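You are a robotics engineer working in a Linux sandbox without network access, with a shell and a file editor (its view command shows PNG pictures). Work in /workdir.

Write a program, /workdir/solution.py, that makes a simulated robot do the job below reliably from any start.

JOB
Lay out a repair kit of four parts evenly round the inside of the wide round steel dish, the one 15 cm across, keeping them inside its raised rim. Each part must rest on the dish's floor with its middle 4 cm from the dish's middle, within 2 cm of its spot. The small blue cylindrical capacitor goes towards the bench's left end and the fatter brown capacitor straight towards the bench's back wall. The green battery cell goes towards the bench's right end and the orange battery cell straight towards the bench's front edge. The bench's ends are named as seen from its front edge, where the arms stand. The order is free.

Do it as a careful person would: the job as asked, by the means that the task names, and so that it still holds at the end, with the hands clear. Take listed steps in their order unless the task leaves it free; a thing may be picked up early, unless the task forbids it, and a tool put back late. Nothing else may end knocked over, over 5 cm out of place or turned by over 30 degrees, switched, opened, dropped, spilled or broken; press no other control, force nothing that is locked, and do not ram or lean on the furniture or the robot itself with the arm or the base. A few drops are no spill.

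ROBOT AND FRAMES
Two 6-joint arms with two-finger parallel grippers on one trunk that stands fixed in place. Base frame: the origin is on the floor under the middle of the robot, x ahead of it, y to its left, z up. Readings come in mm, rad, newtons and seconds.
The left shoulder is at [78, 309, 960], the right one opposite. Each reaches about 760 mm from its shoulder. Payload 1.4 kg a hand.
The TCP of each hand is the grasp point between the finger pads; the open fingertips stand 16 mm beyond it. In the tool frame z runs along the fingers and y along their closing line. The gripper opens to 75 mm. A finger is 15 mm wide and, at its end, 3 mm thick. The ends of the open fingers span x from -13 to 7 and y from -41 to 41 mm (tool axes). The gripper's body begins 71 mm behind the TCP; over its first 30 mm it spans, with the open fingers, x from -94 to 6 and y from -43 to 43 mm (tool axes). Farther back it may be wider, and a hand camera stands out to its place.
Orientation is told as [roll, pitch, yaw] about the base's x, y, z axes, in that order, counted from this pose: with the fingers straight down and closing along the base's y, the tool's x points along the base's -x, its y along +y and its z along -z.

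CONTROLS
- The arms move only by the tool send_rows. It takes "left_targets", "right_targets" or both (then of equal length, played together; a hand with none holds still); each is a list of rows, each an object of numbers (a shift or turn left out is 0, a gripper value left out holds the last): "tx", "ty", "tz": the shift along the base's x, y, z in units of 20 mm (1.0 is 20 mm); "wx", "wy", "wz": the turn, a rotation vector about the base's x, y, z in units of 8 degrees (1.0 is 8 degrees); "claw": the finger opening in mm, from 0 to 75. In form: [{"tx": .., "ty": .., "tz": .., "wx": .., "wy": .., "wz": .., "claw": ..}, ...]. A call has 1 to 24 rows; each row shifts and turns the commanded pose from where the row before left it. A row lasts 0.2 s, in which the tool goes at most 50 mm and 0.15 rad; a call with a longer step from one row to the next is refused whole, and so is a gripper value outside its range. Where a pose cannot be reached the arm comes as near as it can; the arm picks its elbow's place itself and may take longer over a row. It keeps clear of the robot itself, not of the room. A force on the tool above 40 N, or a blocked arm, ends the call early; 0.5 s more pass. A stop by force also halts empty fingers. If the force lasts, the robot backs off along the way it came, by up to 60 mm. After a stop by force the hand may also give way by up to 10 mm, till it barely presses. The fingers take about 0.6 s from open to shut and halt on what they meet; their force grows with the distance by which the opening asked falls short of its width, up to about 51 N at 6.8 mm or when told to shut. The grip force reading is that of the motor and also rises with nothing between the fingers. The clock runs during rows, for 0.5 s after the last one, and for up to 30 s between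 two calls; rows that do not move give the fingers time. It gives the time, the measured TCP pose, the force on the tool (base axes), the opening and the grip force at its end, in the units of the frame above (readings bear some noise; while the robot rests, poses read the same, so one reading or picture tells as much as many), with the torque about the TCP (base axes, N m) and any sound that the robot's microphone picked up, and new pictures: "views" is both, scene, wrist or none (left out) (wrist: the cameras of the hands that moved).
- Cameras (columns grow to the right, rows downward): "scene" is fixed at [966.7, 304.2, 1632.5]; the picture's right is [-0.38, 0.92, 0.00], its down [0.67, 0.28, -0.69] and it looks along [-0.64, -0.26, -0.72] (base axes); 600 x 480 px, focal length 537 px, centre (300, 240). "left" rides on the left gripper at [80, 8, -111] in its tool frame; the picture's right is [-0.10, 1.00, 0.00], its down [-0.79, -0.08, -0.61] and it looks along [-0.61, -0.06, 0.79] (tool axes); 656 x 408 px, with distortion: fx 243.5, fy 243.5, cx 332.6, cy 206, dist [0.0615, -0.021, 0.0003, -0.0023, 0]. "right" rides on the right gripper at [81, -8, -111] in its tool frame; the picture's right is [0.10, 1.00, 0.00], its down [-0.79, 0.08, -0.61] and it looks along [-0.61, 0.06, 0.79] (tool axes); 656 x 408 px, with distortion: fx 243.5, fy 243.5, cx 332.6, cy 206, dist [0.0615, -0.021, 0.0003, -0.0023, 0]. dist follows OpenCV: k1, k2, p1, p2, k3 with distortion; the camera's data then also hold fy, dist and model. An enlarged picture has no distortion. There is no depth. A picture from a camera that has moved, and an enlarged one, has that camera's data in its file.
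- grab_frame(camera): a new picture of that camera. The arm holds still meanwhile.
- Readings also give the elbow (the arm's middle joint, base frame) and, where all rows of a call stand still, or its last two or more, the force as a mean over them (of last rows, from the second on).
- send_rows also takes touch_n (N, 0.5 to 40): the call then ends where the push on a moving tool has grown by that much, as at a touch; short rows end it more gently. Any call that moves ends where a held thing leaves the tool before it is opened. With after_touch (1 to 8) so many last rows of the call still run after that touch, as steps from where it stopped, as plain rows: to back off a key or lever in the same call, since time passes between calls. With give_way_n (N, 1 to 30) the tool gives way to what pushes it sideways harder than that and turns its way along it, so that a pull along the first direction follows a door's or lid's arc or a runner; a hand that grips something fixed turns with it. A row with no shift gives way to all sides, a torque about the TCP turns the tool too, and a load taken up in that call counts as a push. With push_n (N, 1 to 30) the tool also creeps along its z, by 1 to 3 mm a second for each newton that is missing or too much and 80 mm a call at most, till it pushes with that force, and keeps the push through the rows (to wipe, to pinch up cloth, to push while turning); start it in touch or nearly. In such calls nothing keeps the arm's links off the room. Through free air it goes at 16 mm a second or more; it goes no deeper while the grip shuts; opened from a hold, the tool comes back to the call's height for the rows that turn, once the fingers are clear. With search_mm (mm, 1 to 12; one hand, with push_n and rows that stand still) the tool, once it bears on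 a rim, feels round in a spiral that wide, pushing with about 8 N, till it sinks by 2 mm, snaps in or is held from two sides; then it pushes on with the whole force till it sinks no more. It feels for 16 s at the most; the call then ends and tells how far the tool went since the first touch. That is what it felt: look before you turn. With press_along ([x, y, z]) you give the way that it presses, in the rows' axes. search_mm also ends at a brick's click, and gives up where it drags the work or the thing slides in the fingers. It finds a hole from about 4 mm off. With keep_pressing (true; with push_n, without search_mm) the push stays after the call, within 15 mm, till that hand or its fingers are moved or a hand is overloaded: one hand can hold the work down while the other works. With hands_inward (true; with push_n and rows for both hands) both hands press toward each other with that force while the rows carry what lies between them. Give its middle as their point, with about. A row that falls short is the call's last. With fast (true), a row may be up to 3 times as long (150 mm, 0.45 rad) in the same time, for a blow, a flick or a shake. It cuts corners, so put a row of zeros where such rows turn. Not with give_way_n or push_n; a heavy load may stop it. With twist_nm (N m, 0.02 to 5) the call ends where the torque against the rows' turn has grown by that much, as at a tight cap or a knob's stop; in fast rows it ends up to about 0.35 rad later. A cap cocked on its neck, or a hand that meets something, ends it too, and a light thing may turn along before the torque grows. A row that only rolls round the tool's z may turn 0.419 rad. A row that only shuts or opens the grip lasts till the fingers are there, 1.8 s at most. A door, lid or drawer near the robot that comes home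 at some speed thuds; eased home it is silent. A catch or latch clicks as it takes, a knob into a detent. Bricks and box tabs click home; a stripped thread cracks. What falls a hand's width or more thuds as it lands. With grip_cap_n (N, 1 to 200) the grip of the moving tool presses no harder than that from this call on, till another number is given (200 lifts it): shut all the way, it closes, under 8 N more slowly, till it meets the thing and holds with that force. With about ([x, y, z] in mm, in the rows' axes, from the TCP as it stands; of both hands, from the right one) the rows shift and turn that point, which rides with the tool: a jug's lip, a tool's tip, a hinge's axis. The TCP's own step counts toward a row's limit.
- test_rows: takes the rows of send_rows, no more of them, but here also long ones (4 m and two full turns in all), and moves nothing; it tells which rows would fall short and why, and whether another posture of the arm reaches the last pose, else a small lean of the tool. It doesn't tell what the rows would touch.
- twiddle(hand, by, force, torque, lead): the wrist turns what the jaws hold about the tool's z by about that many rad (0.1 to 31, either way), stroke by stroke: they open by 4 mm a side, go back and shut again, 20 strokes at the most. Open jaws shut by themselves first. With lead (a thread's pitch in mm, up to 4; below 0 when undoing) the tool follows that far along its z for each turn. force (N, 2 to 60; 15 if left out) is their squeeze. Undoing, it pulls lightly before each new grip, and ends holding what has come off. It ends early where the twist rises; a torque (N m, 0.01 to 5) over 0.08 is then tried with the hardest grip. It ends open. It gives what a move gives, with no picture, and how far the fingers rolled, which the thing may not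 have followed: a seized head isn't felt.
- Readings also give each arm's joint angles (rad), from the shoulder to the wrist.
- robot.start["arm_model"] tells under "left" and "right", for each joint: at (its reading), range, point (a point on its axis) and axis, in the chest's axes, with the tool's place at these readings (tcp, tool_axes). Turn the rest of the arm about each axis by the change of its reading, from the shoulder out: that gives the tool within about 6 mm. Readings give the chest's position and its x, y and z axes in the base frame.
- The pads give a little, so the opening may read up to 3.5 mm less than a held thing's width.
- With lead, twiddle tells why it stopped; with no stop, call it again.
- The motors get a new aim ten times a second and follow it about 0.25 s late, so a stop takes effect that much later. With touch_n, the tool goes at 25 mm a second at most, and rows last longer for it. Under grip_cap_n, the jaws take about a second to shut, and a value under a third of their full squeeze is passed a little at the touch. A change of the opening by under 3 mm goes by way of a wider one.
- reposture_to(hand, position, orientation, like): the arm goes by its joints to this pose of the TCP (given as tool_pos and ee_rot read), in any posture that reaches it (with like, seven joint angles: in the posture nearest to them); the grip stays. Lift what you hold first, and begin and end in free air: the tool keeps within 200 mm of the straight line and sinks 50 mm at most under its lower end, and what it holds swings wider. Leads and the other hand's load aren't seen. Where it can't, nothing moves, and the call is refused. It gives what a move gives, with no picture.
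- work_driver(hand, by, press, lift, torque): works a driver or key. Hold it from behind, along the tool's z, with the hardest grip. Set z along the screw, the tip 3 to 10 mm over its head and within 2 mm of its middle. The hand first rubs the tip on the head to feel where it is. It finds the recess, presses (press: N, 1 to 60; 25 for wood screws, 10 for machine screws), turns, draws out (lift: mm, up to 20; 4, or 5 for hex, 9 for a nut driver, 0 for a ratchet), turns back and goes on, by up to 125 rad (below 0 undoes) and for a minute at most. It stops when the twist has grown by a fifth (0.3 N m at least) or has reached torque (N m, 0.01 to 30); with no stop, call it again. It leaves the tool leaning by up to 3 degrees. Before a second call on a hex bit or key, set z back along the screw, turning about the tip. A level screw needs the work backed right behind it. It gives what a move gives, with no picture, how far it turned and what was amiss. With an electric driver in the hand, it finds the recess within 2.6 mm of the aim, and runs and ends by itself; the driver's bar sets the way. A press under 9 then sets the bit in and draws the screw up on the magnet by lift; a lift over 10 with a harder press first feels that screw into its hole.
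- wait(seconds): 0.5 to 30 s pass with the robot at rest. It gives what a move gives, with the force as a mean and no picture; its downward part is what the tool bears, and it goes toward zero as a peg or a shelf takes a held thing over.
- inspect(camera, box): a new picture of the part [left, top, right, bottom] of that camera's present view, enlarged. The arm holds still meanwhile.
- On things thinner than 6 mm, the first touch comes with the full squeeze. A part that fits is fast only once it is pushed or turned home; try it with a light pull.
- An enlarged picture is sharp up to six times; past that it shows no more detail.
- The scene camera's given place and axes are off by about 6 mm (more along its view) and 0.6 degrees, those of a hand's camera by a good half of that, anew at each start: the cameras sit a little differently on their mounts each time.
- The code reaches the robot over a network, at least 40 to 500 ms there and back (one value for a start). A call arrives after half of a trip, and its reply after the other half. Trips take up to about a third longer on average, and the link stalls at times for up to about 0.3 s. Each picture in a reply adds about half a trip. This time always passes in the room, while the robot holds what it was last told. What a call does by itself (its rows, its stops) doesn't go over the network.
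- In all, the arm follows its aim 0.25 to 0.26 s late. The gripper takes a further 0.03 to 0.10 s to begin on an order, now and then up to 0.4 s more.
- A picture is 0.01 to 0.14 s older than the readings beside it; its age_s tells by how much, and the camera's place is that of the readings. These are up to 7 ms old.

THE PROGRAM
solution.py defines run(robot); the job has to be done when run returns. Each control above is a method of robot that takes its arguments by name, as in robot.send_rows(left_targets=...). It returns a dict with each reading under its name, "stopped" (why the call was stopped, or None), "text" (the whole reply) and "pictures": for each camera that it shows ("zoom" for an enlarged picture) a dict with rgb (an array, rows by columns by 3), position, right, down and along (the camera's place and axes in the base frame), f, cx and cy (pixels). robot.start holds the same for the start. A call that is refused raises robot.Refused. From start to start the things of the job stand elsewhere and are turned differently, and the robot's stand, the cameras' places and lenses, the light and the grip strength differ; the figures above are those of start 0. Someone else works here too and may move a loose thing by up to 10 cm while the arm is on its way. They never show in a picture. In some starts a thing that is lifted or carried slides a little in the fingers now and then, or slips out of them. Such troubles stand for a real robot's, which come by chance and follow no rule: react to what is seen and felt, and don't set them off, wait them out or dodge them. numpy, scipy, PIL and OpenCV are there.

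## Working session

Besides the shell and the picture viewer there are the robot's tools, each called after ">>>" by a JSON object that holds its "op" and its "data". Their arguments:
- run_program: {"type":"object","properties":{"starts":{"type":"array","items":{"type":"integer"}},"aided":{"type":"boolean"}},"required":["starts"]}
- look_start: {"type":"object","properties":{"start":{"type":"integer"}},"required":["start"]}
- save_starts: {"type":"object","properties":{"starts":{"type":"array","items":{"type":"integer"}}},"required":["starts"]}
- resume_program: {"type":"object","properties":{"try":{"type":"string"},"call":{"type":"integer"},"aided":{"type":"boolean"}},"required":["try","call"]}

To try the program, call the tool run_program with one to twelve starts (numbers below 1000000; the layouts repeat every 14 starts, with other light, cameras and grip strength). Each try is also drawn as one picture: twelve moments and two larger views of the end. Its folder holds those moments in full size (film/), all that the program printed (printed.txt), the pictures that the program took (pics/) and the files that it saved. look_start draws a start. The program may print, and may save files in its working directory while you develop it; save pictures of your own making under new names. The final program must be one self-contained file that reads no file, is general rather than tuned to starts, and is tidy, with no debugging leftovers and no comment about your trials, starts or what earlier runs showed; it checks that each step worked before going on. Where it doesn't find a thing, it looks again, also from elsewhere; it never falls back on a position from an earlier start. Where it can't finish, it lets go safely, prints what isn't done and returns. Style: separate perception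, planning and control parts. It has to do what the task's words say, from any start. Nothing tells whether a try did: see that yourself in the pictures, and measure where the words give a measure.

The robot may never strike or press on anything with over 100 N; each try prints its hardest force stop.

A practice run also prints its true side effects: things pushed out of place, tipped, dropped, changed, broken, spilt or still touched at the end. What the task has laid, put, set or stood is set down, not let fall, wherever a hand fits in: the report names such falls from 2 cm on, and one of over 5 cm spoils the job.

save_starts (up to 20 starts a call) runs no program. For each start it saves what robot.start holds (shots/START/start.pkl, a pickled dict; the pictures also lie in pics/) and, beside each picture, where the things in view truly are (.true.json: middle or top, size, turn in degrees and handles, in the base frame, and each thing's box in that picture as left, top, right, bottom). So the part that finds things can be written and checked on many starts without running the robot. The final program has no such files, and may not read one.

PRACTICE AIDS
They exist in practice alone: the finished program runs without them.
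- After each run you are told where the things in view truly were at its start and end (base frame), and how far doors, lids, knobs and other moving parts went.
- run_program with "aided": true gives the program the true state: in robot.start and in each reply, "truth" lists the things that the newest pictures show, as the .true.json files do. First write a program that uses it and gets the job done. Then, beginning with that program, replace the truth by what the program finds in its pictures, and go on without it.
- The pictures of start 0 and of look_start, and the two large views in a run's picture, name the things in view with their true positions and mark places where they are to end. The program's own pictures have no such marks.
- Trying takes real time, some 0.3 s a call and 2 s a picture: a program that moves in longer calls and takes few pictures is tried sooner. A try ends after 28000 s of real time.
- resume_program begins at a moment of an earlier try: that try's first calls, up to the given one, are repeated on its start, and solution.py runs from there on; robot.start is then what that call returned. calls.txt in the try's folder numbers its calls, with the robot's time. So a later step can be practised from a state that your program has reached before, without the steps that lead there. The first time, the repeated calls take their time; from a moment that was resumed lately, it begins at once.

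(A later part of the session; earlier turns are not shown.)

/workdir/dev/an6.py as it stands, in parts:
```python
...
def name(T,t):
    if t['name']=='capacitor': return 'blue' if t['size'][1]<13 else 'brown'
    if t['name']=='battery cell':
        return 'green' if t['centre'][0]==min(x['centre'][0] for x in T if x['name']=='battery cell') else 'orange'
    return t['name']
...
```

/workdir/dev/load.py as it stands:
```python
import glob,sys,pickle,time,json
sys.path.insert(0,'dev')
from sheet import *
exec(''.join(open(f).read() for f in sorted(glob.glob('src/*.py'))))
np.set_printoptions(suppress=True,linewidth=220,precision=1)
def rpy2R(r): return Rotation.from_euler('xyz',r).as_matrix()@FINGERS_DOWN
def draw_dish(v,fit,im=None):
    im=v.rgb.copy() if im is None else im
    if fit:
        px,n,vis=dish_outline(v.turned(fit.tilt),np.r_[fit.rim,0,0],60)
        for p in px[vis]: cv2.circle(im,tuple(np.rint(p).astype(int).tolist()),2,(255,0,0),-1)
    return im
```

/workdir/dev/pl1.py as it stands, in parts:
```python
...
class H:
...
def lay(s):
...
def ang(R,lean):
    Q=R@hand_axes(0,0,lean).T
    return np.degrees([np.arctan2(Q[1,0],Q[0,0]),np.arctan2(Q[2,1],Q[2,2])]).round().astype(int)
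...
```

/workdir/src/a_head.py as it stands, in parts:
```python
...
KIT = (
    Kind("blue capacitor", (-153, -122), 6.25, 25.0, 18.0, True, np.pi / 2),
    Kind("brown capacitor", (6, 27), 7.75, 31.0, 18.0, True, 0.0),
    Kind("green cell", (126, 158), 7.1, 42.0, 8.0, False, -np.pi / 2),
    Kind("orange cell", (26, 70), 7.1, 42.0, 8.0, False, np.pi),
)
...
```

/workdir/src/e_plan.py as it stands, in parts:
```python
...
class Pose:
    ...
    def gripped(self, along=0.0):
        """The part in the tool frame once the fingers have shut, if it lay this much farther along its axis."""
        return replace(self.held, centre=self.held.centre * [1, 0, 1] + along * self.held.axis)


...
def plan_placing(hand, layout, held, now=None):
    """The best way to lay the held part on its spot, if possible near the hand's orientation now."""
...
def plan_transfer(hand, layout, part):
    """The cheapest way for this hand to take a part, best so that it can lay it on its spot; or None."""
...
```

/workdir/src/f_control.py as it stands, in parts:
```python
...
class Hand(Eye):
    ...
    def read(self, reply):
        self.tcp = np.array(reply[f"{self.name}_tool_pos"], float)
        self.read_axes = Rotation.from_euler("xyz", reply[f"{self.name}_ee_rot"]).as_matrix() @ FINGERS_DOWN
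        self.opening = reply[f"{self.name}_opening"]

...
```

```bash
        for place in [*expected, *sightings(view, kind, rim, near, radius)[:4]]:
            fits += filter(None, [self.check_part(kind, place)])
            if fits and fits[-1].match > 1.35:
                break
        return max(fits, key=lambda part: part.match, default=None)


class Hand(Eye):
    """One arm with its gripper and camera. Its places are in the terms of its own readings."""

    def __init__(self, robot, side):
        super().__init__(robot, side)
        self.reach = Reach(robot.start, side)
        self.tilt = np.eye(3)              # turns the orientation that is read into the true one, about the base's axes
        self.twist = np.eye(3)             # the like about the tool's z
        self.levelled = -UP                # the tool's z when the tilt was measured
        self.camera_shift = np.zeros(3)    # from the camera's given place to its true one, tool frame
        self.offset = np.zeros(3)          # from the scene camera's places to this arm's
        self.calibrated = False
        self.held = None
        self.read(robot.start)
        self.mount = np.vstack([self.frame.origin - self.tcp, self.frame.axes]) @ self.read_axes
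        self.aim, self.aim_axes = self.tcp, self.read_axes    # the commanded pose, which the soft joints trail

    def read(self, reply):
        self.tcp = np.array(reply[f"{self.name}_tool_pos"], float)
        self.read_axes = Rotation.from_euler("xyz", reply[f"{self.name}_ee_rot"]).as_matrix() @ FINGERS_DOWN
        self.opening = reply[f"{self.name}_opening"]

    @property
    def axes(self):
        return self.tilt @ self.read_axes @ self.twist

    def as_read(self, axes):
        return self.tilt.T @ axes @ self.twist.T

    def margin(self, tcp, axes):
        return self.reach.margin(tcp, self.as_read(axes))

    def view(self, picture):
        """The picture with what is known of the camera's errors put right, and the gripper masked."""
        view = View(picture)
        view.origin, view.pivot = view.origin + self.read_axes @ self.camera_shift, self.tcp
        view = view.turned(turn_between(self.read_axes, self.axes))
        for side, outer in zip((-1, 1), finger_edges(self.opening, [0, 78])):
            inner = outer * [1, 0, 1] + [0, side * self.opening / 2, 0]
            view.hide(self.tcp + np.vstack([outer, inner]).reshape(-1, 3) @ self.axes.T)
        view.hide(self.tcp + grid([-94, 10], [-65, 65], [-100, -62]) @ self.axes.T)
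        return view

    def zoom(self, point, width):
        camera = self.mount @ self.axes.T
        self.frame.origin, self.frame.axes = self.tcp + camera[0], camera[1:]
        return super().zoom(point, width)

    def calibrate_camera(self):
        """Finds the camera's true place by the open fingers; tells whether they stood out clearly."""
        view = self.zoom(self.tcp + self.axes @ (TIP - 8 * UP), 110.0)
        shift, support = find_camera_shift(view, self.tcp, self.axes, self.opening)
        if support > 0.7:
            self.camera_shift = self.camera_shift + shift
        return support > 0.7

    def calibrate_twist(self, angle):
        """Takes in that the hand truly stands turned by this much more about the vertical; it stays level."""
        roll = angle / self.axes[2, 2]
        self.twist = self.twist @ turn(roll * UP)
        self.tilt = turn(-roll * self.levelled * [1, 1, 0]) @ self.tilt

    def find_dish(self, guess):
        """The middle of the dish's rim, or None. The dish stands level, which also gives the hand's true tilt."""
        view = self.look()
        if self.held:
            spine = self.tcp + self.held.spine(2)[0] @ self.axes.T
            view.hide((spine[:, None] + grid([-8, 8], [-8, 8], [-8, 8])).reshape(-1, 3))
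        height = 16.0 if self.calibrated else 32.0
        for spread, tilt_spread in ((25.0, np.radians(8.1)), (130.0, np.radians(4.1))):
            fit = find_dish(view, guess, (spread, spread, height), tilt_spread)
            if fit and fit.support > 0.66:
                self.tilt, self.levelled = turn(fit.tilt) @ self.tilt, self.axes[:, 2]
                return fit.rim
        return None

    def send(self, path, opening=None, still=0, **options):
        """Leads the aim through poses, each a row's time after the last or as soon as a row's limits allow."""
        rows = []
        for aim, axes in path:
            shift, swing = aim - self.aim, turn_between(self.aim_axes, axes)
            count = int(max(np.linalg.norm(shift) / 45, np.linalg.norm(swing) / 0.145)) + 1
            values = np.r_[shift / ROW_SHIFT, swing / ROW_TURN] / count
            rows += [dict(zip(("tx", "ty", "tz", "wx", "wy", "wz"), values.tolist())) for _ in range(count)]
            self.aim, self.aim_axes = aim, axes
        rows += [{"tx": 0.0} for _ in range(still)]
        if opening is not None:
            rows[0]["claw"] = float(opening)
        for first in range(0, len(rows), ROWS_PER_CALL):
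            reply = self.robot.send_rows(**{f"{self.name}_targets": rows[first:first + ROWS_PER_CALL]}, **options)
            self.read(reply)
            lost = self.held and self.opening < 2 * self.held.kind.radius - 6
            if reply["stopped"] or lost and first + ROWS_PER_CALL < len(rows):
                self.aim, self.aim_axes = self.tcp, self.read_axes
            if lost:
                kind, self.held = self.held.kind, None
                raise Dropped(kind)
            if reply["stopped"]:
                raise Trouble(f"the {self.name} arm was stopped ({reply['stopped']})")

    def within_reach(self, tcp, axes):
        """The nearest place towards the arm's foot at which the hand can have this orientation."""
        places = tcp + np.outer(np.arange(0, 200, 4), heading(self.reach.bearing(tcp)))
        margins = self.margin(places, np.repeat(axes[None], len(places), 0))
        return places[np.argmax(np.minimum(margins, 4.0))]

    def travel(self, tcp, axes, opening=None, pace=35.0):
        """Goes smoothly through free air, turning the way round that the wrist allows."""
        sag = np.clip(self.aim[2] - self.tcp[2], 0.0, 20.0)
        ends, poses = np.array([self.aim, tcp + UP * sag]), np.array([self.tilt @ self.aim_axes @ self.twist, axes])
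        bearings = np.arctan2(poses[:, 1, 1], poses[:, 0, 1]) + np.pi / 2
        rolls = wrap(bearings - [self.reach.bearing(end) for end in ends])
        first, last = turn(-np.outer(bearings, UP)) @ poses
        swing = turn_between(first, last)
        angle = abs(rolls[1] - rolls[0]) + np.linalg.norm(swing)
        count = int(1.4 * max(np.linalg.norm(ends[1] - ends[0]) / pace, angle / 0.14)) + 2
        path = []
        for share in eased(count):
            place = ends[0] + share * (ends[1] - ends[0])
            bearing = self.reach.bearing(place) + rolls[0] + share * (rolls[1] - rolls[0])
            pose = turn(bearing * UP) @ turn(share * swing) @ first
            path.append((self.within_reach(place, pose), self.as_read(pose)))
        self.send(path, opening)

    def overlook(self, point, swing=0.0, height=90.0):
        """Goes to where the camera has a free view of a point from above."""
        bearing = self.reach.bearing(point) + swing
        self.travel(point + UP * height + 30 * heading(bearing), hand_axes(bearing, 0.0, np.radians(20)), LOOK_OPENING)

    def park(self, far=False):
        """Takes the hand up and to its own side, out of the scene camera's way."""
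        outward = np.sign(self.reach.foot[1]) * np.radians(85 if far else 40)
        place = self.reach.foot * [1, 1, 0] + 215 * heading(outward) + UP * (BENCH_Z + 165)
        if np.linalg.norm(place - self.tcp) > 25:
            self.travel(place, hand_axes(outward + np.pi, 0.0, np.radians(10)))

    def nudge(self, shift, swing=np.zeros(3), opening=None, pace=8.0):
        """Moves the aim a short way, slowly enough for the arm not to overshoot."""
        count = int(max(np.linalg.norm(shift) / pace, np.linalg.norm(swing) / 0.04)) + 2
        self.send([(self.aim + share * shift, turn(share * swing) @ self.aim_axes) for share in eased(count)], opening)

    def lift_off(self):
        """Draws the fingers straight out from among the things on the floor."""
        start = Pose(self.tcp, self.axes)
        drift = LIFT_DRIFT * heading(self.reach.bearing(self.tcp))
        for _ in range(3):
            height, aside = self.off_line(start)
            if height > 13:
                return
            self.nudge(start.above(20 - height) - start.tcp + 0.5 * aside - drift)
            drift = 0.0

    def rise(self, height):
        """Draws the hand back in its fingers' plane until it has risen to this height."""
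        for _ in range(4):
            if self.tcp[2] > height - 3:
                return
            place = Pose(self.aim, self.axes).above(height + 3 - self.tcp[2])
            self.nudge(self.within_reach(place, self.axes) - self.aim, pace=12.0)

    def off_line(self, pose):
        """The hand's height over a pose, and the level way from it to the pose's approach."""
        height = self.tcp[2] - pose.tcp[2]
        return height, pose.above(height) - self.tcp

    def lower(self, pose, opening=None):
        """Turns to a pose and sinks to where its straight approach begins."""
        height, aside = self.off_line(pose)
        sink = pose.above(min(APPROACH, height)) - pose.above(height)
        self.nudge(aside + sink, turn_between(self.axes, pose.axes), opening)

    def touch_down(self, pose, leeway):
        """Sinks along a pose's approach, keeping within leeway to either side, until the hand stops following.

        Returns how far above the pose that is, and how far the aim is beyond it.
        """
        pressed, delays = 0.0, 0
        for _ in range(30):
            height, aside = self.off_line(pose)
            if pressed >= (5.0 if height < 7 else 14.0) or height < -14:
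                break
            steer = 0.6 * aside * (height > 8 and np.linalg.norm(aside) > 2)
            if 12 < height < 24 and abs(aside @ self.axes[:, 1]) > leeway and delays < 5:
                delays += 1
                self.nudge(steer)
                continue
            step = np.clip(height - 13, 3.0, 7.0)
            self.nudge(pose.above(-step) - pose.tcp + steer)
            sunk = max(height - self.off_line(pose)[0], 0.0)
            pressed = pressed + step - sunk if sunk < 0.4 * step else 0.0
        return self.off_line(pose)[0], pressed

    def grip(self, held):
        """Shuts the fingers on a part and checks that they stopped at its width."""
        self.send([], 0.0, still=4, grip_cap_n=GRIP_FORCE)
        if not -4.5 < self.opening - 2 * held.kind.radius < 0.4:
            trouble = Trouble(f"the fingers shut to {self.opening:.1f} mm, which isn't the {held.kind.name}'s width")
            self.release(max(self.opening, 2 * held.kind.radius))
            raise trouble
        self.held = held

    def release(self, width):
        """Opens just wide enough to free a thing of this width, a little at a time."""
        self.held = None
        for play in (RELEASE_PLAY / 3, RELEASE_PLAY):
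            self.send([], min(width + play, 75.0), still=2)

    def lay(self, pose, highest):
        """Sets the held part down at a pose and returns it as it lies; it must touch below this height over it."""
        kind = self.held.kind
        self.lower(pose)
        pose = pose.turned_to(self.axes)
        height, pressed = self.touch_down(pose, 3.0)
        self.nudge(pose.above(pressed) - pose.tcp)
        if not -14 < height < highest:
            raise Trouble(f"the {kind.name} came to rest {height:.0f} mm off the height where it was to lie")
        self.release(2 * kind.radius)
        self.lift_off()
        return pose.part()


E
cat > src/g_job.py <<'E'
class Job:
    """Survey, choose a part, move it, and survey again until all four lie on their spots."""

    ROUNDS = 22
    GOOD_ENOUGH = 13.5    # the most that a part may be seen to miss its spot by

    def __init__(self, robot):
        self.robot = robot
        self.scene = Eye(robot, "scene")
        self.hands = [Hand(robot, "left"), Hand(robot, "right")]
        self.layout = None       # in the scene camera's terms
        self.front = np.inf      # the least x at which the bench has been seen to bear something
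        self.dish_checks = 2     # how often a hand's camera has looked into the dish since anything happened there
        self.fallen = set()      # parts that have fallen and are to be set down properly wherever they lie
        self.failures = Counter()

    def run(self):
        for _ in range(self.ROUNDS):
            try:
                self.survey()
                if not self.waiting() and self.dish_checks < 2:
                    self.inspect_dish(self.nearer_hand())
                    self.survey()
                if not self.waiting():
                    print("All four parts lie on their spots.")
                    return
                self.next_step()
            except (Trouble, self.robot.Refused) as trouble:
                print(f"Trying anew: {trouble}.")
                self.recover(trouble)
        self.give_up()

    def waiting(self):
        return [kind for kind in KIT
                if self.layout is None or kind in self.fallen or self.layout.miss(kind) > self.GOOD_ENOUGH]

    def nearer_hand(self):
        return min(self.hands, key=lambda hand: np.linalg.norm(hand.reach.foot - self.layout.rim))

    def other_hand(self, hand):
        return self.hands[hand is self.hands[0]]

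    def clear_height(self, hand):
        """A height of the TCP at which the fingers and what they hold pass over the dish."""
        rim = self.layout.rim[2] + hand.offset[2] if self.layout else BENCH_Z + RIM_HEIGHT
        return rim + CARRY_OVER_RIM + TIP[2] + 4

    # Looking

    def park(self, far=False):
        for hand in self.hands:
            hand.park(far)

    def survey(self):
        """Brings the layout up to date: the bench from the scene camera, the dish's inside from a hand's."""
        self.park()
        view = self.scene.look()
        rim = self.scene_dish(view)
        if rim is None:
            self.park(far=True)
            view = self.scene.look()
            rim = self.scene_dish(view)
        self.move_dish(self.search_dish() if rim is None else rim)
        laid = self.layout.laid()
        for kind in KIT:
            if kind not in laid:
                self.note_from_scene(view, kind)
        if not self.dish_checks:
            self.inspect_dish(self.nearer_hand())
            self.park()
            view = self.scene.look()
            for kind in laid.keys() - self.layout.parts.keys():
                self.note_from_scene(view, kind)

    def scene_dish(self, view):
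        """The middle of the dish's rim as the scene camera shows it, or None."""
        middle = np.array([np.mean(WORK_X), np.mean(WORK_Y), BENCH_Z + RIM_HEIGHT])
        searches = [(middle, (np.ptp(WORK_X) / 2, np.ptp(WORK_Y) / 2, BENCH_Z_SPREAD))]
        for guess, spread in [(self.layout.rim, (15.0, 15.0, 10.0))] * bool(self.layout) + searches if self.layout else searches:
            fit = find_dish(view, guess, spread, 0.0)
            fit = fit and find_dish(self.scene.zoom(fit.rim, 230.0), fit.rim, (12.0, 12.0, 20.0), 0.0)
            if fit and fit.support > 0.66:
                return fit.rim
        return None

    def move_dish(self, rim):
        """Puts the dish at this place in the layout, with what lies in it."""
        self.layout = self.layout or Layout(rim, {})
        shift, laid = rim - self.layout.rim, self.layout.laid()
        if laid and np.linalg.norm(shift[:2]) > 6:
            self.dish_checks = 0
        self.layout = Layout(rim, {**self.layout.parts, **{kind: part.shifted(shift) for kind, part in laid.items()}})
        self.front = min(self.front, rim[0] - SPOT_RADIUS)

    def note_from_scene(self, view, kind):
        part = self.scene.find_part(view, kind, self.layout.rim, self.layout.rim, 900.0)
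        if part:
            self.layout.parts[kind] = part
            self.front = min(self.front, part.centre[0])

    def vantages(self):
        """Takes each hand over its half of the bench, yielding it and the point that it looks at."""
        for hand in self.hands:
            for x, y in ((490.0, 70.0), (490.0, 260.0), (490.0, 450.0)):
                point = np.array([x, y * np.sign(hand.reach.foot[1]), BENCH_Z])
                hand.overlook(point, height=150.0)
                yield hand, point
            hand.park()

    def search_dish(self):
        for hand, point in self.vantages():
            rim = hand.find_dish(point + UP * RIM_HEIGHT)
            if rim is not None:
                self.park()
                return rim - hand.offset
        raise Trouble("no camera finds the dish")

    def search_parts(self, kinds):
        """Looks for parts from elsewhere: with the arms farther aside, and then with the hands' cameras."""
        self.park(far=True)
        view = self.scene.look()
        for kind in kinds:
            self.note_from_scene(view, kind)
        if self.layout.parts.keys() & kinds:
            return
        for hand, point in self.vantages():
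            view = hand.look()
            for kind in kinds:
                part = hand.find_part(view, kind, self.layout.rim + hand.offset, point, 260.0)
                if part:
                    self.layout.parts[kind] = part.shifted(-hand.offset)
                    return
        self.dish_checks = 0
        raise Trouble("no camera finds the " + " or the ".join(kind.name for kind in kinds))

    def dish_views(self, hand):
        """Looks at the dish with a hand's camera from one side after another, yielding where it is seen."""
        for swing in (0.0, 0.6, -0.6):
            hand.overlook(self.layout.rim + hand.offset, swing)
            sharp = hand.calibrated or hand.calibrate_camera()
            rim = hand.find_dish(self.layout.rim + hand.offset)
            if rim is None:
                continue
            shift = rim - hand.offset - self.layout.rim
            if np.linalg.norm(shift[:2]) > 30:
                self.move_dish(self.layout.rim + shift * [1, 1, 0])
            hand.offset, hand.calibrated = rim - self.layout.rim, hand.calibrated or sharp or swing < 0
            yield rim

    def calibrate(self, hand):
        """Measures a hand's tilt and offset on the dish, and its camera's place on its fingers."""
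        if not any(hand.calibrated for _ in self.dish_views(hand)):
            raise Trouble(f"the {hand.name} hand's camera doesn't find the dish")

    def inspect_dish(self, hand):
        """Finds what lies in the dish with a hand's camera. What should be there and isn't seen is forgotten."""
        found, looked = {}, False
        for rim in self.dish_views(hand):
            view, looked = hand.look(), True
            expected = self.layout.shifted(hand.offset).laid()
            for kind in KIT:
                if kind in found or kind in self.layout.parts and kind not in expected:
                    continue
                last = expected.get(kind)
                part = hand.find_part(view, kind, rim, rim, RIM_INNER_RADIUS, [last.centre] if last else [])
                if part and last and last.tail_sure and part.lies_like(last, 20.0, 0.6):
                    part = part.facing_like(last)
                if part:
                    found[kind] = part.shifted(-hand.offset)
            if found.keys() >= expected.keys():
                break
        if not looked:
            raise Trouble(f"the {hand.name} hand's camera doesn't find the dish")
        for kind in self.layout.laid():
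            del self.layout.parts[kind]
        self.layout.parts.update(found)
        self.dish_checks += 1

    # Moving parts

    def next_step(self):
        """Moves the part that is easiest to move; cells roll at a jolt, so they go last. Else it looks for a part."""
        options = []
        for hand in self.hands:
            layout = self.layout.shifted(hand.offset)
            for kind in layout.parts.keys() & self.waiting():
                plan = plan_transfer(hand, layout, layout.parts[kind])
                if plan:
                    options.append((plan.cost + 20 * (not kind.leads) + 8 * self.failures[hand, kind], hand, kind))
        unseen = [kind for kind in self.waiting() if kind not in self.layout.parts]
        if options:
            _, hand, kind = min(options, key=lambda option: option[0])
            self.failures[hand, kind] += 1
            self.transfer(hand, kind)
        elif unseen:
            self.search_parts(unseen)
        else:
            self.dish_checks = 0
            raise Trouble("no hand can get at the " + " or the ".join(kind.name for kind in self.waiting()))

    def transfer(self, hand, kind):
        if not hand.calibrated:
            self.calibrate(hand)
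        plan = self.approach(hand, kind)
        self.pick(hand, plan.grasp)
        if plan.direct:
            self.place(hand)
            self.inspect_dish(hand)
        else:
            self.set_aside(hand)

    def approach(self, hand, kind):
        """Hovers over the part until the hand's camera shows it where the plan has it; returns the plan."""
        layout = self.layout.shifted(hand.offset)
        if self.layout.parts.pop(kind) and kind in layout.laid():
            self.dish_checks = 0
        for attempt in range(4):
            part = layout.parts[kind]
            plan = plan_transfer(hand, layout, part)
            if not plan:
                raise Trouble(f"the {hand.name} hand has no way to take the {kind.name}")
            hand.travel(plan.grasp.above(HOVER), plan.grasp.axes, plan.grasp.opening)
            if kind in layout.laid():
                layout = self.find_dish_again(hand, layout)
                part = layout.parts[kind]
            seen = hand.find_part(hand.look(), kind, layout.rim, part.centre, 160.0, [part.centre])
            if seen and not attempt and kind not in layout.laid() and seen.lies_like(part, 25.0, 0.22):
                hand.calibrate_twist(-seen.turn_from(part.axis))
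                seen = hand.check_part(kind, seen.centre)
            if not seen:
                raise Trouble(f"the {hand.name} hand's camera doesn't find the {kind.name}")
            if seen.lies_like(part, 25.0, 0.3):
                seen = seen if seen.tail_sure and not part.tail_sure else seen.facing_like(part)
                grasp = plan_grasp(hand, layout, seen, plan.side * np.sign(seen.axis @ part.axis), plan.lean)
                if grasp.cost < plan.grasp.cost + 6:
                    return replace(plan, grasp=grasp)
            layout.parts[kind] = seen
        raise Trouble(f"the {kind.name} isn't twice in the same place")

    def find_dish_again(self, hand, layout):
        """The layout shifted to where the hand's camera now shows the dish."""
        rim = hand.find_dish(layout.rim)
        if rim is None:
            raise Trouble(f"the {hand.name} hand's camera doesn't find the dish")
        return layout.shifted(rim - layout.rim)

    def pick(self, hand, grasp):
        kind = grasp.held.kind
        for _ in range(3):
            hand.lower(grasp, grasp.opening)
            planned = grasp.part()
            seen = hand.check_part(kind, planned.centre)
            if not seen or not seen.lies_like(planned, 16.0, 0.3):
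                raise Trouble(f"the {kind.name} isn't under the fingers any more")
            grasp = grasp.aimed_at(seen)
            aside = hand.off_line(grasp)[1]
            if np.linalg.norm(aside) < 8 and np.linalg.norm(turn_between(hand.axes, grasp.axes)) < 0.07:
                break
        grasp, camera = grasp.turned_to(hand.axes), hand.frame.origin
        room = grasp.opening / 2 - kind.radius - abs(grasp.held.centre[1])
        height, _ = hand.touch_down(grasp, max(0.5 * room, 1.5))
        if not -10 < height < 8:
            raise Trouble(f"the fingers came to rest {height:.0f} mm off the height of the {kind.name}")
        # The part lies where the camera's line of sight meets the floor that the fingers have now felt.
        sight = camera - seen.centre
        off_plan = grasp.tcp + sight * height / sight[2] - hand.tcp
        hand.grip(grasp.gripped(np.clip(off_plan @ grasp.part().axis, -8.0, 8.0)))
        self.fallen.discard(kind)
        hand.lift_off()

    def place(self, hand):
        kind, carry = hand.held.kind, FLOOR_DEPTH + CARRY_OVER_RIM
        layout = self.layout.shifted(hand.offset)
        placing = plan_placing(hand, layout, hand.held)
        hand.rise(self.clear_height(hand))
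        self.dish_checks = 0
        for _ in range(4):
            if not np.isfinite(placing.cost):
                raise Trouble(f"the {hand.name} hand has no way to lay the {kind.name} on its spot")
            hand.travel(placing.above(carry), placing.axes, pace=25.0)
            layout = self.find_dish_again(hand, layout)
            placing = plan_placing(hand, layout, hand.held, hand.axes)
            if (np.isfinite(placing.cost) and np.linalg.norm(hand.off_line(placing)[1]) < 14
                    and np.linalg.norm(turn_between(hand.axes, placing.axes)) < 0.2):
                break
        else:
            raise Trouble(f"the {hand.name} hand doesn't get over the {kind.name}'s spot")
        self.layout.parts[kind] = hand.lay(placing, 9.0).shifted(self.layout.rim - layout.rim)
        if np.linalg.norm(layout.rim - hand.offset - self.layout.rim) > 30:
            self.move_dish(layout.rim - hand.offset)
        hand.rise(self.clear_height(hand) + 10)

    def set_aside(self, hand, highest=9.0):
        """Lays the held part on a bare place of the bench."""
        kind, bench = hand.held.kind, self.layout.rim[2] - RIM_HEIGHT
        hand.rise(self.clear_height(hand))
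        places = grid(self.front + np.arange(30, 200, 25), np.arange(-400, 401, 25), [bench])
        places = bare_places(self.scene.look(), places, 45.0) + hand.offset
        layout = self.layout.shifted(hand.offset)
        pose = len(places) and plan_setting_aside(hand, self.other_hand(hand), layout, hand.held, places)
        if not pose or not np.isfinite(pose.cost):
            pose = replace(self.taken_from, held=hand.held)
        hand.travel(pose.above(RIM_HEIGHT + CARRY_OVER_RIM), pose.axes, pace=25.0)
        self.layout.parts[kind] = hand.lay(pose, highest).shifted(-hand.offset)
        hand.rise(self.clear_height(hand))

    # When things go wrong

    def recover(self, trouble):
        """Leaves both hands empty and clear of things."""
        for highest in (9.0, 9.0, np.inf, np.inf):
            if isinstance(trouble, Dropped):
                self.fallen.add(trouble.kind)
                self.dish_checks = 0
            try:
                for hand in self.hands:
                    if hand.held:
                        self.set_aside(hand, highest)
                    if hand.tcp[2] < self.clear_height(hand) - 25:
                        hand.lift_off()
                    hand.rise(self.clear_height(hand))
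                return
            except (Trouble, self.robot.Refused) as further:
                trouble = further

    def give_up(self):
        try:
            self.survey()
        except (Trouble, self.robot.Refused) as trouble:
            print(f"The last look failed: {trouble}.")
        for kind in self.waiting():
            miss = self.layout.miss(kind) if self.layout else np.inf
            print(f"Not done: the {kind.name}", f"lies {miss:.0f} mm from its spot." if miss < np.inf else "isn't found.")


def run(robot):
    Job(robot).run()
E
python - <<'E'
import os; os.chdir('/workdir')
s=open('src/a_head.py').read().replace("import copy\n","import copy\nfrom collections import Counter\n"); open('src/a_head.py','w').write(s)
s=open('src/g_job.py').read()
s=s.replace('''        searches = [(middle, (np.ptp(WORK_X) / 2, np.ptp(WORK_Y) / 2, BENCH_Z_SPREAD))]
        for guess, spread in [(self.layout.rim, (15.0, 15.0, 10.0))] * bool(self.layout) + searches if self.layout else searches:
''','''        searches = [(self.layout.rim, (15.0, 15.0, 10.0))] if self.layout else []
        for guess, spread in searches + [(middle, (np.ptp(WORK_X) / 2, np.ptp(WORK_Y) / 2, BENCH_Z_SPREAD))]:
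''')
s=s.replace('''        if self.layout.parts.pop(kind) and kind in layout.laid():
''','''        del self.layout.parts[kind]
        if kind in layout.laid():
''')
s=s.replace('''        self.fallen.discard(kind)
''','''        self.fallen.discard(kind)
        self.taken_from = replace(grasp, tcp=hand.tcp, held=hand.held)
''').replace("pose = replace(self.taken_from, held=hand.held)","pose = self.taken_from")
s=s.replace("        self.failures = Counter()\n","        self.attempts = Counter()\n        self.taken_from = None   # the pose at which the held part was picked up\n").replace("self.failures[","self.attempts[")
open('src/g_job.py','w').write(s)
h=open('dev/hook.py').read()
h=h.replace("e%.2f %d>' % (x.kind.name[:3], x.centre, np.round(x.axis, 2).tolist(), x.error, x.tail_sure)","m%.2f %d>' % (x.kind.name[:3], x.centre, np.round(x.axis, 2).tolist(), x.match, x.tail_sure)")
h=h.replace("    if isinstance(x, (float","    if isinstance(x, Transfer): return '<side %d lean %.0f %s %s>' % (x.side, np.degrees(x.lean), x.direct, _fmt(x.grasp))\n    if isinstance(x, (float")
h=h.replace("'recognise_held_part', ","").replace("'travel', 'rise',","'travel', 'rise', 'lift_off', 'calibrate_twist',")
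h=h.replace("_trace(Job, 'survey', lambda j: j.layout and ' '.join('%s %.0f' % (k.name[:3], j.layout.miss(k)) for k in KIT))","for _n in ('survey', 'inspect_dish'): _trace(Job, _n, lambda j, *a: j.layout and ' '.join('%s %.0f' % (k.name[:3], j.layout.miss(k)) for k in KIT))\n_trace(Job, 'recover', lambda j, t: 'TROUBLE %s' % t)")
open('dev/hook.py','w').write(h)
E
dev/build.sh; cat dev/pl1.py | head -30
```

```text
1420 solution.py
exec(open('dev/an7.py').read().split("if __name__")[0])
from kin import Kin
class H:
    def __init__(s,d,side): s.reach=Reach(d,side); s.side=side
    def margin(s,t,a): return s.reach.margin(t,a)
def lay(s):
    d=pickle.load(open(f'shots/{s}/start.pkl','rb'))
    T=json.load(open(f'shots/{s}/pics/000_scene.true.json'))['things']
    D=[np.array(t['centre']) for t in T if 'dish' in t['name']][0]+[0,0,21]
    P={}
    for k in KIT:
        c=np.array([t for t in T if kind_of(T,t) is k][0]['centre']); c[2]=850+k.radius
        P[k]=Part(k,c+[0,k.tail/2,0],np.array([0,-1.,0]),0,True)
    return d,Layout(D,P)
def ang(R,lean):
    Q=R@hand_axes(0,0,lean).T
    return np.degrees([np.arctan2(Q[1,0],Q[0,0]),np.arctan2(Q[2,1],Q[2,2])]).round().astype(int)
if __name__=='__main__':
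  d,L=lay(0); rng=np.random.default_rng(0)
  for side in('left','right'):
    h=H(d,side); k=Kin(d,side); bad=0
    for i in range(150):
        p=np.r_[rng.uniform(250,680),rng.uniform(-100,500)*(1 if side=='left' else -1),rng.uniform(860,1050)]
        R=hand_axes(rng.uniform(1,5.2),rng.uniform(-.4,.4),rng.uniform(0,.6))
        m=h.margin(p,R); q,e=k.ik(p,R)
        if (m>2 and e>2) or (m<-2 and e<0.5): bad+=1; print(side,m,e,p,q)
    print('bad',bad)
  for s in range(14):
    d,L=lay(s); o=[];t0=time.time()
    for k in KIT:
```

```bash
cd /workdir; cat > dev/pl3.py <<'E'
exec(open('dev/pl1.py').read().split("if __name__=='__main__':\n  d,L")[0].replace(",0,True)",",True)"))
if __name__=='__main__':
  for s in range(14):
    d,L=lay(s); o=[];t0=time.time()
    for k in KIT:
        P=[(plan_transfer(H(d,side),L,L.parts[k]),side) for side in('left','right')]
        p,side=min((x for x in P if x[0]),key=lambda x:x[0].cost); pl=plan_placing(H(d,side),L,p.grasp.gripped())
        o.append('%s %s%+d l%d g%s o%.0f p%s c%.0f+%.0f%s'%(k.name[:3],side[0],p.side,np.degrees(p.lean)+.5,ang(p.grasp.axes,p.lean)[1],p.grasp.opening-2*k.radius,ang(pl.axes,p.lean),p.grasp.cost,pl.cost,'' if p.direct else ' DETOUR'))
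    print(s,' | '.join(o),'%.1fs'%(time.time()-t0))
E
python dev/pl3.py
cat > dev/res.py <<'E'
"""Summarises runs: true misses at the end (from the last truth or the report) and the notes' troubles."""
import sys,glob,re
for f in sorted(sum((glob.glob('/workdir/runs/%s*'%a) for a in sys.argv[1:]),[])):
    N=open(f+'/notes.txt').read().splitlines()
    print(f.split('/')[-1],N[-1][:90])
    for l in N:
        if re.search('TROUBLE|STOPPED|TEXT|Traceback|Error',l): print('    ',l[:170])
    print('     touch',' '.join(l.split()[3] for l in N if ' touch_down ' in l),'| insp',' / '.join(' '.join(l.split()[4::2]) for l in N if ' inspect_dish ' in l))
E
```

```text
0 blu l+1 l32 g0 o17 p[150  -4] c0+1 | bro l-1 l37 g-3 o17 p[110 -12] c0+2 | gre r+1 l20 g0 o17 p[180   0] c0+0 | ora r-1 l20 g-3 o17 p[-90   0] c0+0 1.8s
1 blu l+1 l32 g0 o17 p[150  -4] c0+2 | bro l+1 l37 g0 o17 p[100 -16] c0+4 | gre r+1 l20 g0 o17 p[180   0] c0+0 | ora r+1 l26 g12 o17 p[-90   0] c2+0 1.5s
2 blu l+1 l20 g3 o17 p[180   0] c0+0 | bro l+1 l26 g12 o17 p[100  -8] c2+1 | gre r+1 l37 g0 o17 p[-150    8] c0+3 | ora r+1 l37 g15 o17 p[-120   -4] c2+3 1.4s
3 blu l+1 l20 g0 o17 p[180   0] c0+0 | bro l+1 l26 g0 o17 p[90  0] c0+0 | gre r+1 l26 g0 o17 p[180   0] c0+0 | ora r+1 l26 g3 o17 p[-90   0] c0+0 1.8s
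4 blu l+1 l20 g0 o17 p[180   0] c0+0 | bro l-1 l26 g-6 o17 p[100  -4] c0+0 | gre r+1 l26 g0 o17 p[170  -8] c0+2 | ora r+1 l26 g9 o17 p[-80   8] c1+2 1.7s
5 blu l+1 l26 g0 o17 p[180   0] c0+0 | bro l-1 l26 g0 o17 p[100  -8] c0+1 | gre r+1 l20 g0 o17 p[180   0] c0+0 | ora r+1 l20 g3 o17 p[-90   0] c0+0 1.9s
6 blu l+1 l20 g0 o17 p[180   0] c0+0 | bro l-1 l26 g-15 o17 p[100  -4] c2+0 | gre r+1 l20 g0 o17 p[180   0] c0+0 | ora r-1 l26 g-12 o17 p[-90   0] c2+0 1.8s
7 blu r+1 l32 g9 o17 p[180   0] c1+0 | bro l-1 l37 g-3 o17 p[110  -8] c0+1 | gre r+1 l20 g0 o17 p[180   0] c0+0 | ora r-1 l20 g0 o17 p[-90   0] c0+0 1.7s
8 blu l+1 l26 g0 o17 p[180   0] c0+0 | bro l-1 l32 g0 o17 p[110  -4] c0+0 | gre r+1 l26 g0 o17 p[180   0] c0+0 | ora r+1 l26 g15 o17 p[-80   4] c2+0 1.5s
9 blu l-1 l26 g-6 o17 p[-160    4] c0+1 | bro l+1 l32 g15 o17 p[100 -16] c3+3 | gre r-1 l37 g-9 o13 p[-140   12] c4+5 | ora r+1 l37 g12 o9 p[-130   -4] c7+6 1.1s
10 blu l+1 l32 g3 o17 p[160  -4] c0+1 | bro l-1 l32 g-6 o17 p[100 -20] c0+4 | gre r+1 l37 g0 o17 p[-150    8] c0+3 | ora r+1 l37 g0 o17 p[-130   -8] c0+4 1.2s
11 blu l+1 l26 g0 o17 p[170   0] c0+0 | bro l-1 l32 g-3 o17 p[110  -8] c0+1 | gre r-1 l20 g0 o17 p[180   0] c0+0 | ora r-1 l20 g-18 o17 p[-90   0] c5+0 1.7s
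12 blu l+1 l20 g0 o17 p[180   0] c0+0 | bro l+1 l26 g12 o17 p[100  -8] c2+1 | gre r+1 l32 g0 o17 p[160 -12] c0+3 | ora r+1 l32 g12 o17 p[-120    0] c1+3 1.4s
13 blu l+1 l26 g0 o17 p[170   0] c0+0 | bro l-1 l32 g-6 o17 p[100 -12] c0+2 | gre r+1 l32 g0 o17 p[170  -4] c0+1 | ora r+1 l26 g12 o17 p[-90   8] c2+3 1.4s
```

>>> {"op": "run_program", "data": {"starts": [1,7,9], "aided": true}}

```text
start 1: the program ran to its end; ended at 352 s after 212 calls; force stops 0; side effects: none; picture: runs/008_start1/film.png
truly, at the start (base frame, mm): capacitor middle [491.0, 282.0, 856.0], turned -90.0 degrees; steel parts dish middle [499.0, -81.0, 871.0], turned -90.0 degrees; capacitor middle [519.0, 393.0, 858.0], turned -90.0 degrees; battery cell middle [468.0, -274.0, 857.0], turned -90.0 degrees; battery cell middle [596.0, -253.0, 857.0], turned -90.0 degrees; windowed chip middle [653.0, 528.0, 859.0], turned -92.0 degrees; tester socket lever middle [685.0, 440.0, 901.0], turned to 0.0 degrees (shut 0.0, open 85.0); chip tray middle [672.0, 550.0, 854.0], turned -90.0 degrees
truly, at the end (base frame, mm): capacitor middle [502.0, -45.0, 870.0], turned 166.0 degrees; steel parts dish middle [499.0, -81.0, 871.0], turned -90.0 degrees; capacitor middle [542.0, -86.0, 872.0], turned 101.0 degrees; battery cell middle [500.0, -119.0, 871.0], turned 180.0 degrees; battery cell middle [457.0, -75.0, 871.0], turned -90.0 degrees
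truly, parts that move: tester socket lever turns from 0 (shut) to 85 (open) degrees: 0 at the start, 0 to 0 on the way, 0 at the end; test key slides from 0 (shut) to 2 (open) mm: -0 at the start, -0 to -0 on the way, -0 at the end; colour trimmer turns from 0 (shut) to 240 (open) degrees: 40 at the start, 40 to 40 on the way, 40 at the end; eraser timer dial turns from 0 (shut) to 270 (open) degrees: 0 at the start, 0 to 0 on the way, 0 at the end
All four parts lie on their spots.
calls 212 time 350.1 cpu 60

start 7: the program ran to its end; ended at 561 s after 369 calls; force stops 0; side effects: none; picture: runs/008_start7/film.png
truly, at the start (base frame, mm): capacitor middle [380.0, 174.0, 856.0], turned -90.0 degrees; steel parts dish middle [428.0, -138.0, 871.0], turned -90.0 degrees; capacitor middle [498.0, 310.0, 858.0], turned -90.0 degrees; battery cell middle [441.0, -365.0, 857.0], turned -90.0 degrees; battery cell middle [524.0, -376.0, 857.0], turned -90.0 degrees; windowed chip middle [653.0, 428.0, 859.0], turned -92.0 degrees; spare memory chip middle [652.0, 485.0, 858.0], turned -95.0 degrees; blue wiping cloth middle [474.0, 728.0, 851.0]; chip tray middle [672.0, 450.0, 854.0], turned -90.0 degrees; tester socket lever middle [685.0, 339.0, 901.0], turned to 0.0 degrees (shut 0.0, open 85.0); windowed chip middle [691.0, 428.0, 859.0], turned -87.0 degrees; spare memory chip middle [692.0, 485.0, 858.0], turned -86.0 degrees; flux brush middle [642.0, 650.0, 860.0], turned -86.0 degrees; test key middle [692.0, 280.0, 878.0], slid to -0.0 (shut 0.0, open 2.0)
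truly, at the end (base frame, mm): capacitor middle [425.0, -98.0, 870.0], turned 175.0 degrees; steel parts dish middle [428.0, -138.0, 871.0], turned -90.0 degrees; capacitor middle [468.0, -139.0, 872.0], turned -81.0 degrees; battery cell middle [432.0, -177.0, 871.0], turned 177.0 degrees; battery cell middle [390.0, -133.0, 871.0], turned 89.0 degrees; red test probe middle [634.0, -416.0, 856.0], turned -90.0 degrees
truly, parts that move: tester socket lever turns from 0 (shut) to 85 (open) degrees: 0 at the start, 0 to 0 on the way, 0 at the end; test key slides from 0 (shut) to 2 (open) mm: -0 at the start, -0 to -0 on the way, -0 at the end; colour trimmer turns from 0 (shut) to 240 (open) degrees: 40 at the start, 40 to 40 on the way, 40 at the end
Trying anew: the fingers shut to 0.0 mm, which isn't the brown capacitor's width.
Trying anew: the fingers shut to 0.2 mm, which isn't the brown capacitor's width.
Trying anew: the fingers shut to 0.1 mm, which isn't the brown capacitor's width.
All four parts lie on their spots.
calls 369 time 559.5 cpu 105

start 9: the program ran to its end; ended at 512 s after 360 calls; force stops 0; side effects: none; picture: runs/008_start9/film.png
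truly, at the start (base frame, mm): capacitor middle [555.0, 286.0, 856.0], turned -90.0 degrees; steel parts dish middle [555.0, 69.0, 871.0], turned -90.0 degrees; capacitor middle [615.0, 393.0, 858.0], turned -90.0 degrees; battery cell middle [554.0, -290.0, 857.0], turned -90.0 degrees; battery cell middle [581.0, -276.0, 857.0], turned -90.0 degrees; blue wiping cloth middle [524.0, 778.0, 851.0]
truly, at the end (base frame, mm): capacitor middle [551.0, 108.0, 870.0], turned -179.0 degrees; steel parts dish middle [555.0, 69.0, 871.0], turned -90.0 degrees; capacitor middle [595.0, 68.0, 872.0], turned 103.0 degrees; battery cell middle [559.0, 30.0, 871.0], turned 1.0 degrees; battery cell middle [519.0, 66.0, 871.0], turned -71.0 degrees
truly, parts that move: test key slides from 0 (shut) to 2 (open) mm: -0 at the start, -0 to -0 on the way, -0 at the end; tester socket lever turns from 0 (shut) to 85 (open) degrees: 0 at the start, 0 to 0 on the way, 0 at the end; colour trimmer turns from 0 (shut) to 240 (open) degrees: 40 at the start, 40 to 40 on the way, 40 at the end; eraser timer dial turns from 0 (shut) to 270 (open) degrees: 0 at the start, 0 to 0 on the way, 0 at the end
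Trying anew: the fingers shut to 0.1 mm, which isn't the green cell's width.
All four parts lie on their spots.
calls 360 time 511.0 cpu 111
```

```bash
cd /workdir; python dev/res.py 008; n=$(grep -n TROUBLE runs/008_start7/notes.txt | head -1 | cut -d: -f1); sed -n "$((n-13)),$((n))p" runs/008_start7/notes.txt | cut -c1-150;  n=$(grep -n TROUBLE runs/008_start9/notes.txt | head -1 | cut -d: -f1); sed -n "$((n-16)),$((n))p" runs/008_start9/notes.txt | cut -c1-150
```

```text
008_start1 212 t350 survey  blu 7 bro 8 gre 4 ora 5
     touch -2.85 0.70 -2.52 0.70 0.89 4.03 3.40 3.32 | insp 5 478 155 219 / 6 7 155 219 / 7 8 3 219 / 7 9 4 5 / 7 8 4 5
008_start7 369 t560 survey  blu 1 bro 5 gre 6 ora 5
     89 t140 recover  TROUBLE the fingers shut to 0.0 mm, which isn't the brown capacitor's width
     122 t190 recover  TROUBLE the fingers shut to 0.2 mm, which isn't the brown capacitor's width
     156 t242 recover  TROUBLE the fingers shut to 0.1 mm, which isn't the brown capacitor's width
     touch 0.96 -0.05 -5.59 -5.57 -6.61 2.22 3.67 1.19 1.83 -5.52 1.51 2.09 2.42 | insp 2 455 188 276 / 1 455 187 6 / 1 455 5 5 / 2 17 6 4 / 1 5 7 5 / 1 5 6 5
008_start9 360 t511 survey  blu 4 bro 2 gre 5 ora 4
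     137 t197 recover  TROUBLE the fingers shut to 0.1 mm, which isn't the green cell's width
     touch -0.80 0.09 2.43 -0.14 -3.72 0.26 0.24 5.92 1.43 2.57 1.07 -0.32 0.02 | insp 1 326 318 350 / 2 3 318 350 / 1 5 317 20 / 0 4 317 5 / 1 5 12 4 / 1 6 16 6 / 2 4 6 5 / 4 2 5 4
65 t107 recognise_part <bro [494.5 336.3 863.8] ax[0.02, -1.0, -0.0] m1.53 1> 
65 t107 calibrate_twist  | left [489.8 321.6 947.4] [96.  0. 36.] o31.9
66 t107 recognise_part <bro [492.8 332.4 863.8] ax[0.09, -1.0, -0.0] m1.48 1> 
66 t107 approach <side -1 lean 37 True <pose [491.6 340.4 873.6] [95. -3. 37.] o32 c0.1>> 
67 t111 lower  | left [487.7 340.3 897.7] [95. -2. 37.] o31.9
68 t111 recognise_part <bro [494.3 346.  863.8] ax[0.07, -1.0, -0.0] m1.26 1> 
69 t114 lower  | left [490.4 353.1 897.4] [94. -3. 37.] o31.9
70 t114 recognise_part <bro [494.5 348.6 863.8] ax[0.08, -1.0, -0.0] m1.16 1> 
82 t128 touch_down -5.59 5.40 | left [496.6 356.9 868. ] [94. -4. 37.] o31.9
85 t134 release  | left [498.2 357.5 868.8] [94. -4. 38.] o26.0
87 t136 lift_off  | left [497.8 356.3 886.6] [94. -3. 38.] o25.6
89 t140 rise  | left [474.3 351.3 936.4] [94. -2. 38.] o25.6
89 t140 rise  | right [ 222.5 -438.9 1019.2] [140.   0.  10.] o60.1
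89 t140 recover  TROUBLE the fingers shut to 0.0 mm, which isn't the brown capacitor's width
112 t164 find_camera_shift [-6.8  2.8  8.2] 0.98 
113 t164 find_dish <dish [552.7  71.5 894.4] tilt[ 1.7  1.3 -0. ] s0.88> 
114 t171 travel  | right [ 537.6 -293.   942.7] [-91.   6.  37.] o23.0
116 t171 recognise_part <gre [ 552.6 -291.1  859.5] ax[0.01, -1.0, -0.0] m1.72 1> 
116 t171 calibrate_twist  | right [ 537.6 -293.   942.7] [-93.   5.  36.] o23.0
117 t171 recognise_part <gre [ 551.3 -292.9  859.5] ax[-0.02, -1.0, -0.0] m1.56 1> 
117 t171 approach <side 1 lean 37 True <pose [ 549.7 -317.9  870.4] [-91.   6.  37.] o31 c2.9>> 
118 t175 lower  | right [ 548.9 -318.   897.2] [-91.   6.  37.] o30.9
119 t175 recognise_part <gre [ 553.3 -301.7  859.5] ax[0.02, 1.0, 0.0] m1.61 1> 
120 t177 lower  | right [ 549.1 -326.9  893.3] [-91.   6.  37.] o30.9
121 t177 recognise_part <gre [ 552.9 -303.7  859.5] ax[0.02, 1.0, 0.0] m1.52 1> 
131 t188 touch_down -3.72 5.70 | right [ 554.7 -329.1  866.7] [-91.   6.  37.] o31.2
134 t193 release  | right [ 564.9 -327.8  867.2] [-91.   9.  38.] o23.9
134 t193 rise  | left [ 224.   437.7 1021.5] [-140.   -0.   10.] o60.2
136 t196 lift_off  | right [ 557.4 -326.9  889.5] [-91.   6.  38.] o24.0
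137 t197 rise  | right [ 552.7 -327.   930.7] [-91.   6.  38.] o24.0
137 t197 recover  TROUBLE the fingers shut to 0.1 mm, which isn't the green cell's width
```

```bash
cd /workdir; grep -n "find_camera_shift\|calibrate_twist" runs/008*/notes.txt | cut -c1-140; grep -B3 -A3 "find_camera_shift" runs/008_start7/notes.txt | cut -c1-140; python dev/lg.py pics 008_start7 65 68 70 $(grep find_camera_shift runs/008_start7/notes.txt | cut -d' ' -f1); cp dev/a.png dev/b.png;  python dev/lg.py pics 008_start9 112 116 121; python -c "
import cv2,numpy as np
cv2.imwrite('dev/a.png',np.vstack([cv2.imread('dev/b.png'),cv2.imread('dev/a.png')]))"
```

```text
runs/008_start1/notes.txt:11:10 t25 find_camera_shift [ 3.4 -4.6 -2.6] 1.00 
runs/008_start1/notes.txt:15:15 t35 calibrate_twist  | left [486.9 287.4 934. ] [-89.  -0.  31.] o29.0
runs/008_start1/notes.txt:44:63 t112 calibrate_twist  | left [520.5 398.3 939.8] [-93.  -2.  36.] o32.3
runs/008_start1/notes.txt:73:111 t190 find_camera_shift [-0.6 -3.2  2.8] 1.00 
runs/008_start1/notes.txt:77:115 t198 calibrate_twist  | right [ 467.8 -269.8  932.6] [-97.  -1.  18.] o31.1
runs/008_start1/notes.txt:106:160 t269 calibrate_twist  | right [ 577.9 -256.2  936.1] [-90.  15.  20.] o31.5
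runs/008_start7/notes.txt:11:10 t21 find_camera_shift [ 1.8 -1.  -2.8] 1.00 
runs/008_start7/notes.txt:15:14 t27 calibrate_twist  | right [365.2 177.5 936.7] [-80.  13.  34.] o29.0
runs/008_start7/notes.txt:43:61 t99 find_camera_shift [-1.6  2.2  3.8] 1.00 
runs/008_start7/notes.txt:47:65 t107 calibrate_twist  | left [489.8 321.6 947.4] [96.  0. 36.] o31.9
runs/008_start7/notes.txt:69:100 t160 calibrate_twist  | left [489.7 323.9 942.9] [96. -0. 36.] o32.0
runs/008_start7/notes.txt:91:133 t210 calibrate_twist  | left [485.9 322.  944.7] [87. -5. 37.] o31.9
runs/008_start7/notes.txt:113:166 t260 calibrate_twist  | right [ 521.7 -370.6  932.9] [88. -2. 21.] o31.3
runs/008_start7/notes.txt:142:216 t335 calibrate_twist  | right [ 439.5 -367.1  933.5] [-88.   0.  20.] o31.2
runs/008_start7/notes.txt:171:261 t401 calibrate_twist  | left [489.9 324.  943.2] [97.  1. 36.] o32.0
runs/008_start9/notes.txt:12:11 t23 find_camera_shift [-3.2  1.6  1.8] 1.00 
runs/008_start9/notes.txt:16:15 t30 calibrate_twist  | left [549.7 276.8 945.7] [-93.   6.  26.] o29.2
runs/008_start9/notes.txt:46:63 t93 calibrate_twist  | left [598.  384.9 947.7] [-90.  18.  32.] o32.9
runs/008_start9/notes.txt:76:112 t164 find_camera_shift [-6.8  2.8  8.2] 0.98 
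runs/008_start9/notes.txt:80:116 t171 calibrate_twist  | right [ 537.6 -293.   942.7] [-93.   5.  36.] o23.0
runs/008_start9/notes.txt:102:147 t214 calibrate_twist  | right [ 557.5 -265.1  943.2] [ 89. -13.  36.] o24.0
runs/008_start9/notes.txt:162:243 t346 calibrate_twist  | right [ 546.8 -283.6  936.5] [98. -6. 37.] o31.8
8 t5 recognise_part <ora [ 535.2 -371.3  848.6] ax[0.0, -1.0, -0.0] m1.85 1> 
8 t5 survey  blu 282 bro 455 gre 188 ora 276
9 t21 travel  | right [ 406.7 -150.9  976.1] [-157.   -0.   20.] o60.1
10 t21 find_camera_shift [ 1.8 -1.  -2.8] 1.00 
11 t21 find_dish <dish [ 427.7 -135.6  890. ] tilt[-1.9 -1.  -0. ] s0.81> 
12 t27 travel  | right [365.2 177.5 936.7] [-87.   9.  32.] o29.0
14 t27 recognise_part <blu [368.7 187.4 854.2] ax[-0.07, -1.0, -0.0] m1.74 1> 
--
58 t86 recognise_part <ora [ 535.4 -371.1  848.8] ax[0.0, -1.0, -0.0] m1.87 1> 
58 t86 survey  blu 2 bro 456 gre 188 ora 276
60 t99 travel  | left [389.1 -79.9 965.6] [131.   0.  19.] o60.3
61 t99 find_camera_shift [-1.6  2.2  3.8] 1.00 
62 t99 find_dish <dish [ 426.8 -147.3  898.1] tilt[ 3.6  0.6 -0. ] s0.80> 
63 t107 travel  | left [489.8 321.6 947.4] [94. -1. 36.] o31.9
65 t107 recognise_part <bro [494.5 336.3 863.8] ax[0.02, -1.0, -0.0] m1.53 1> 
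```

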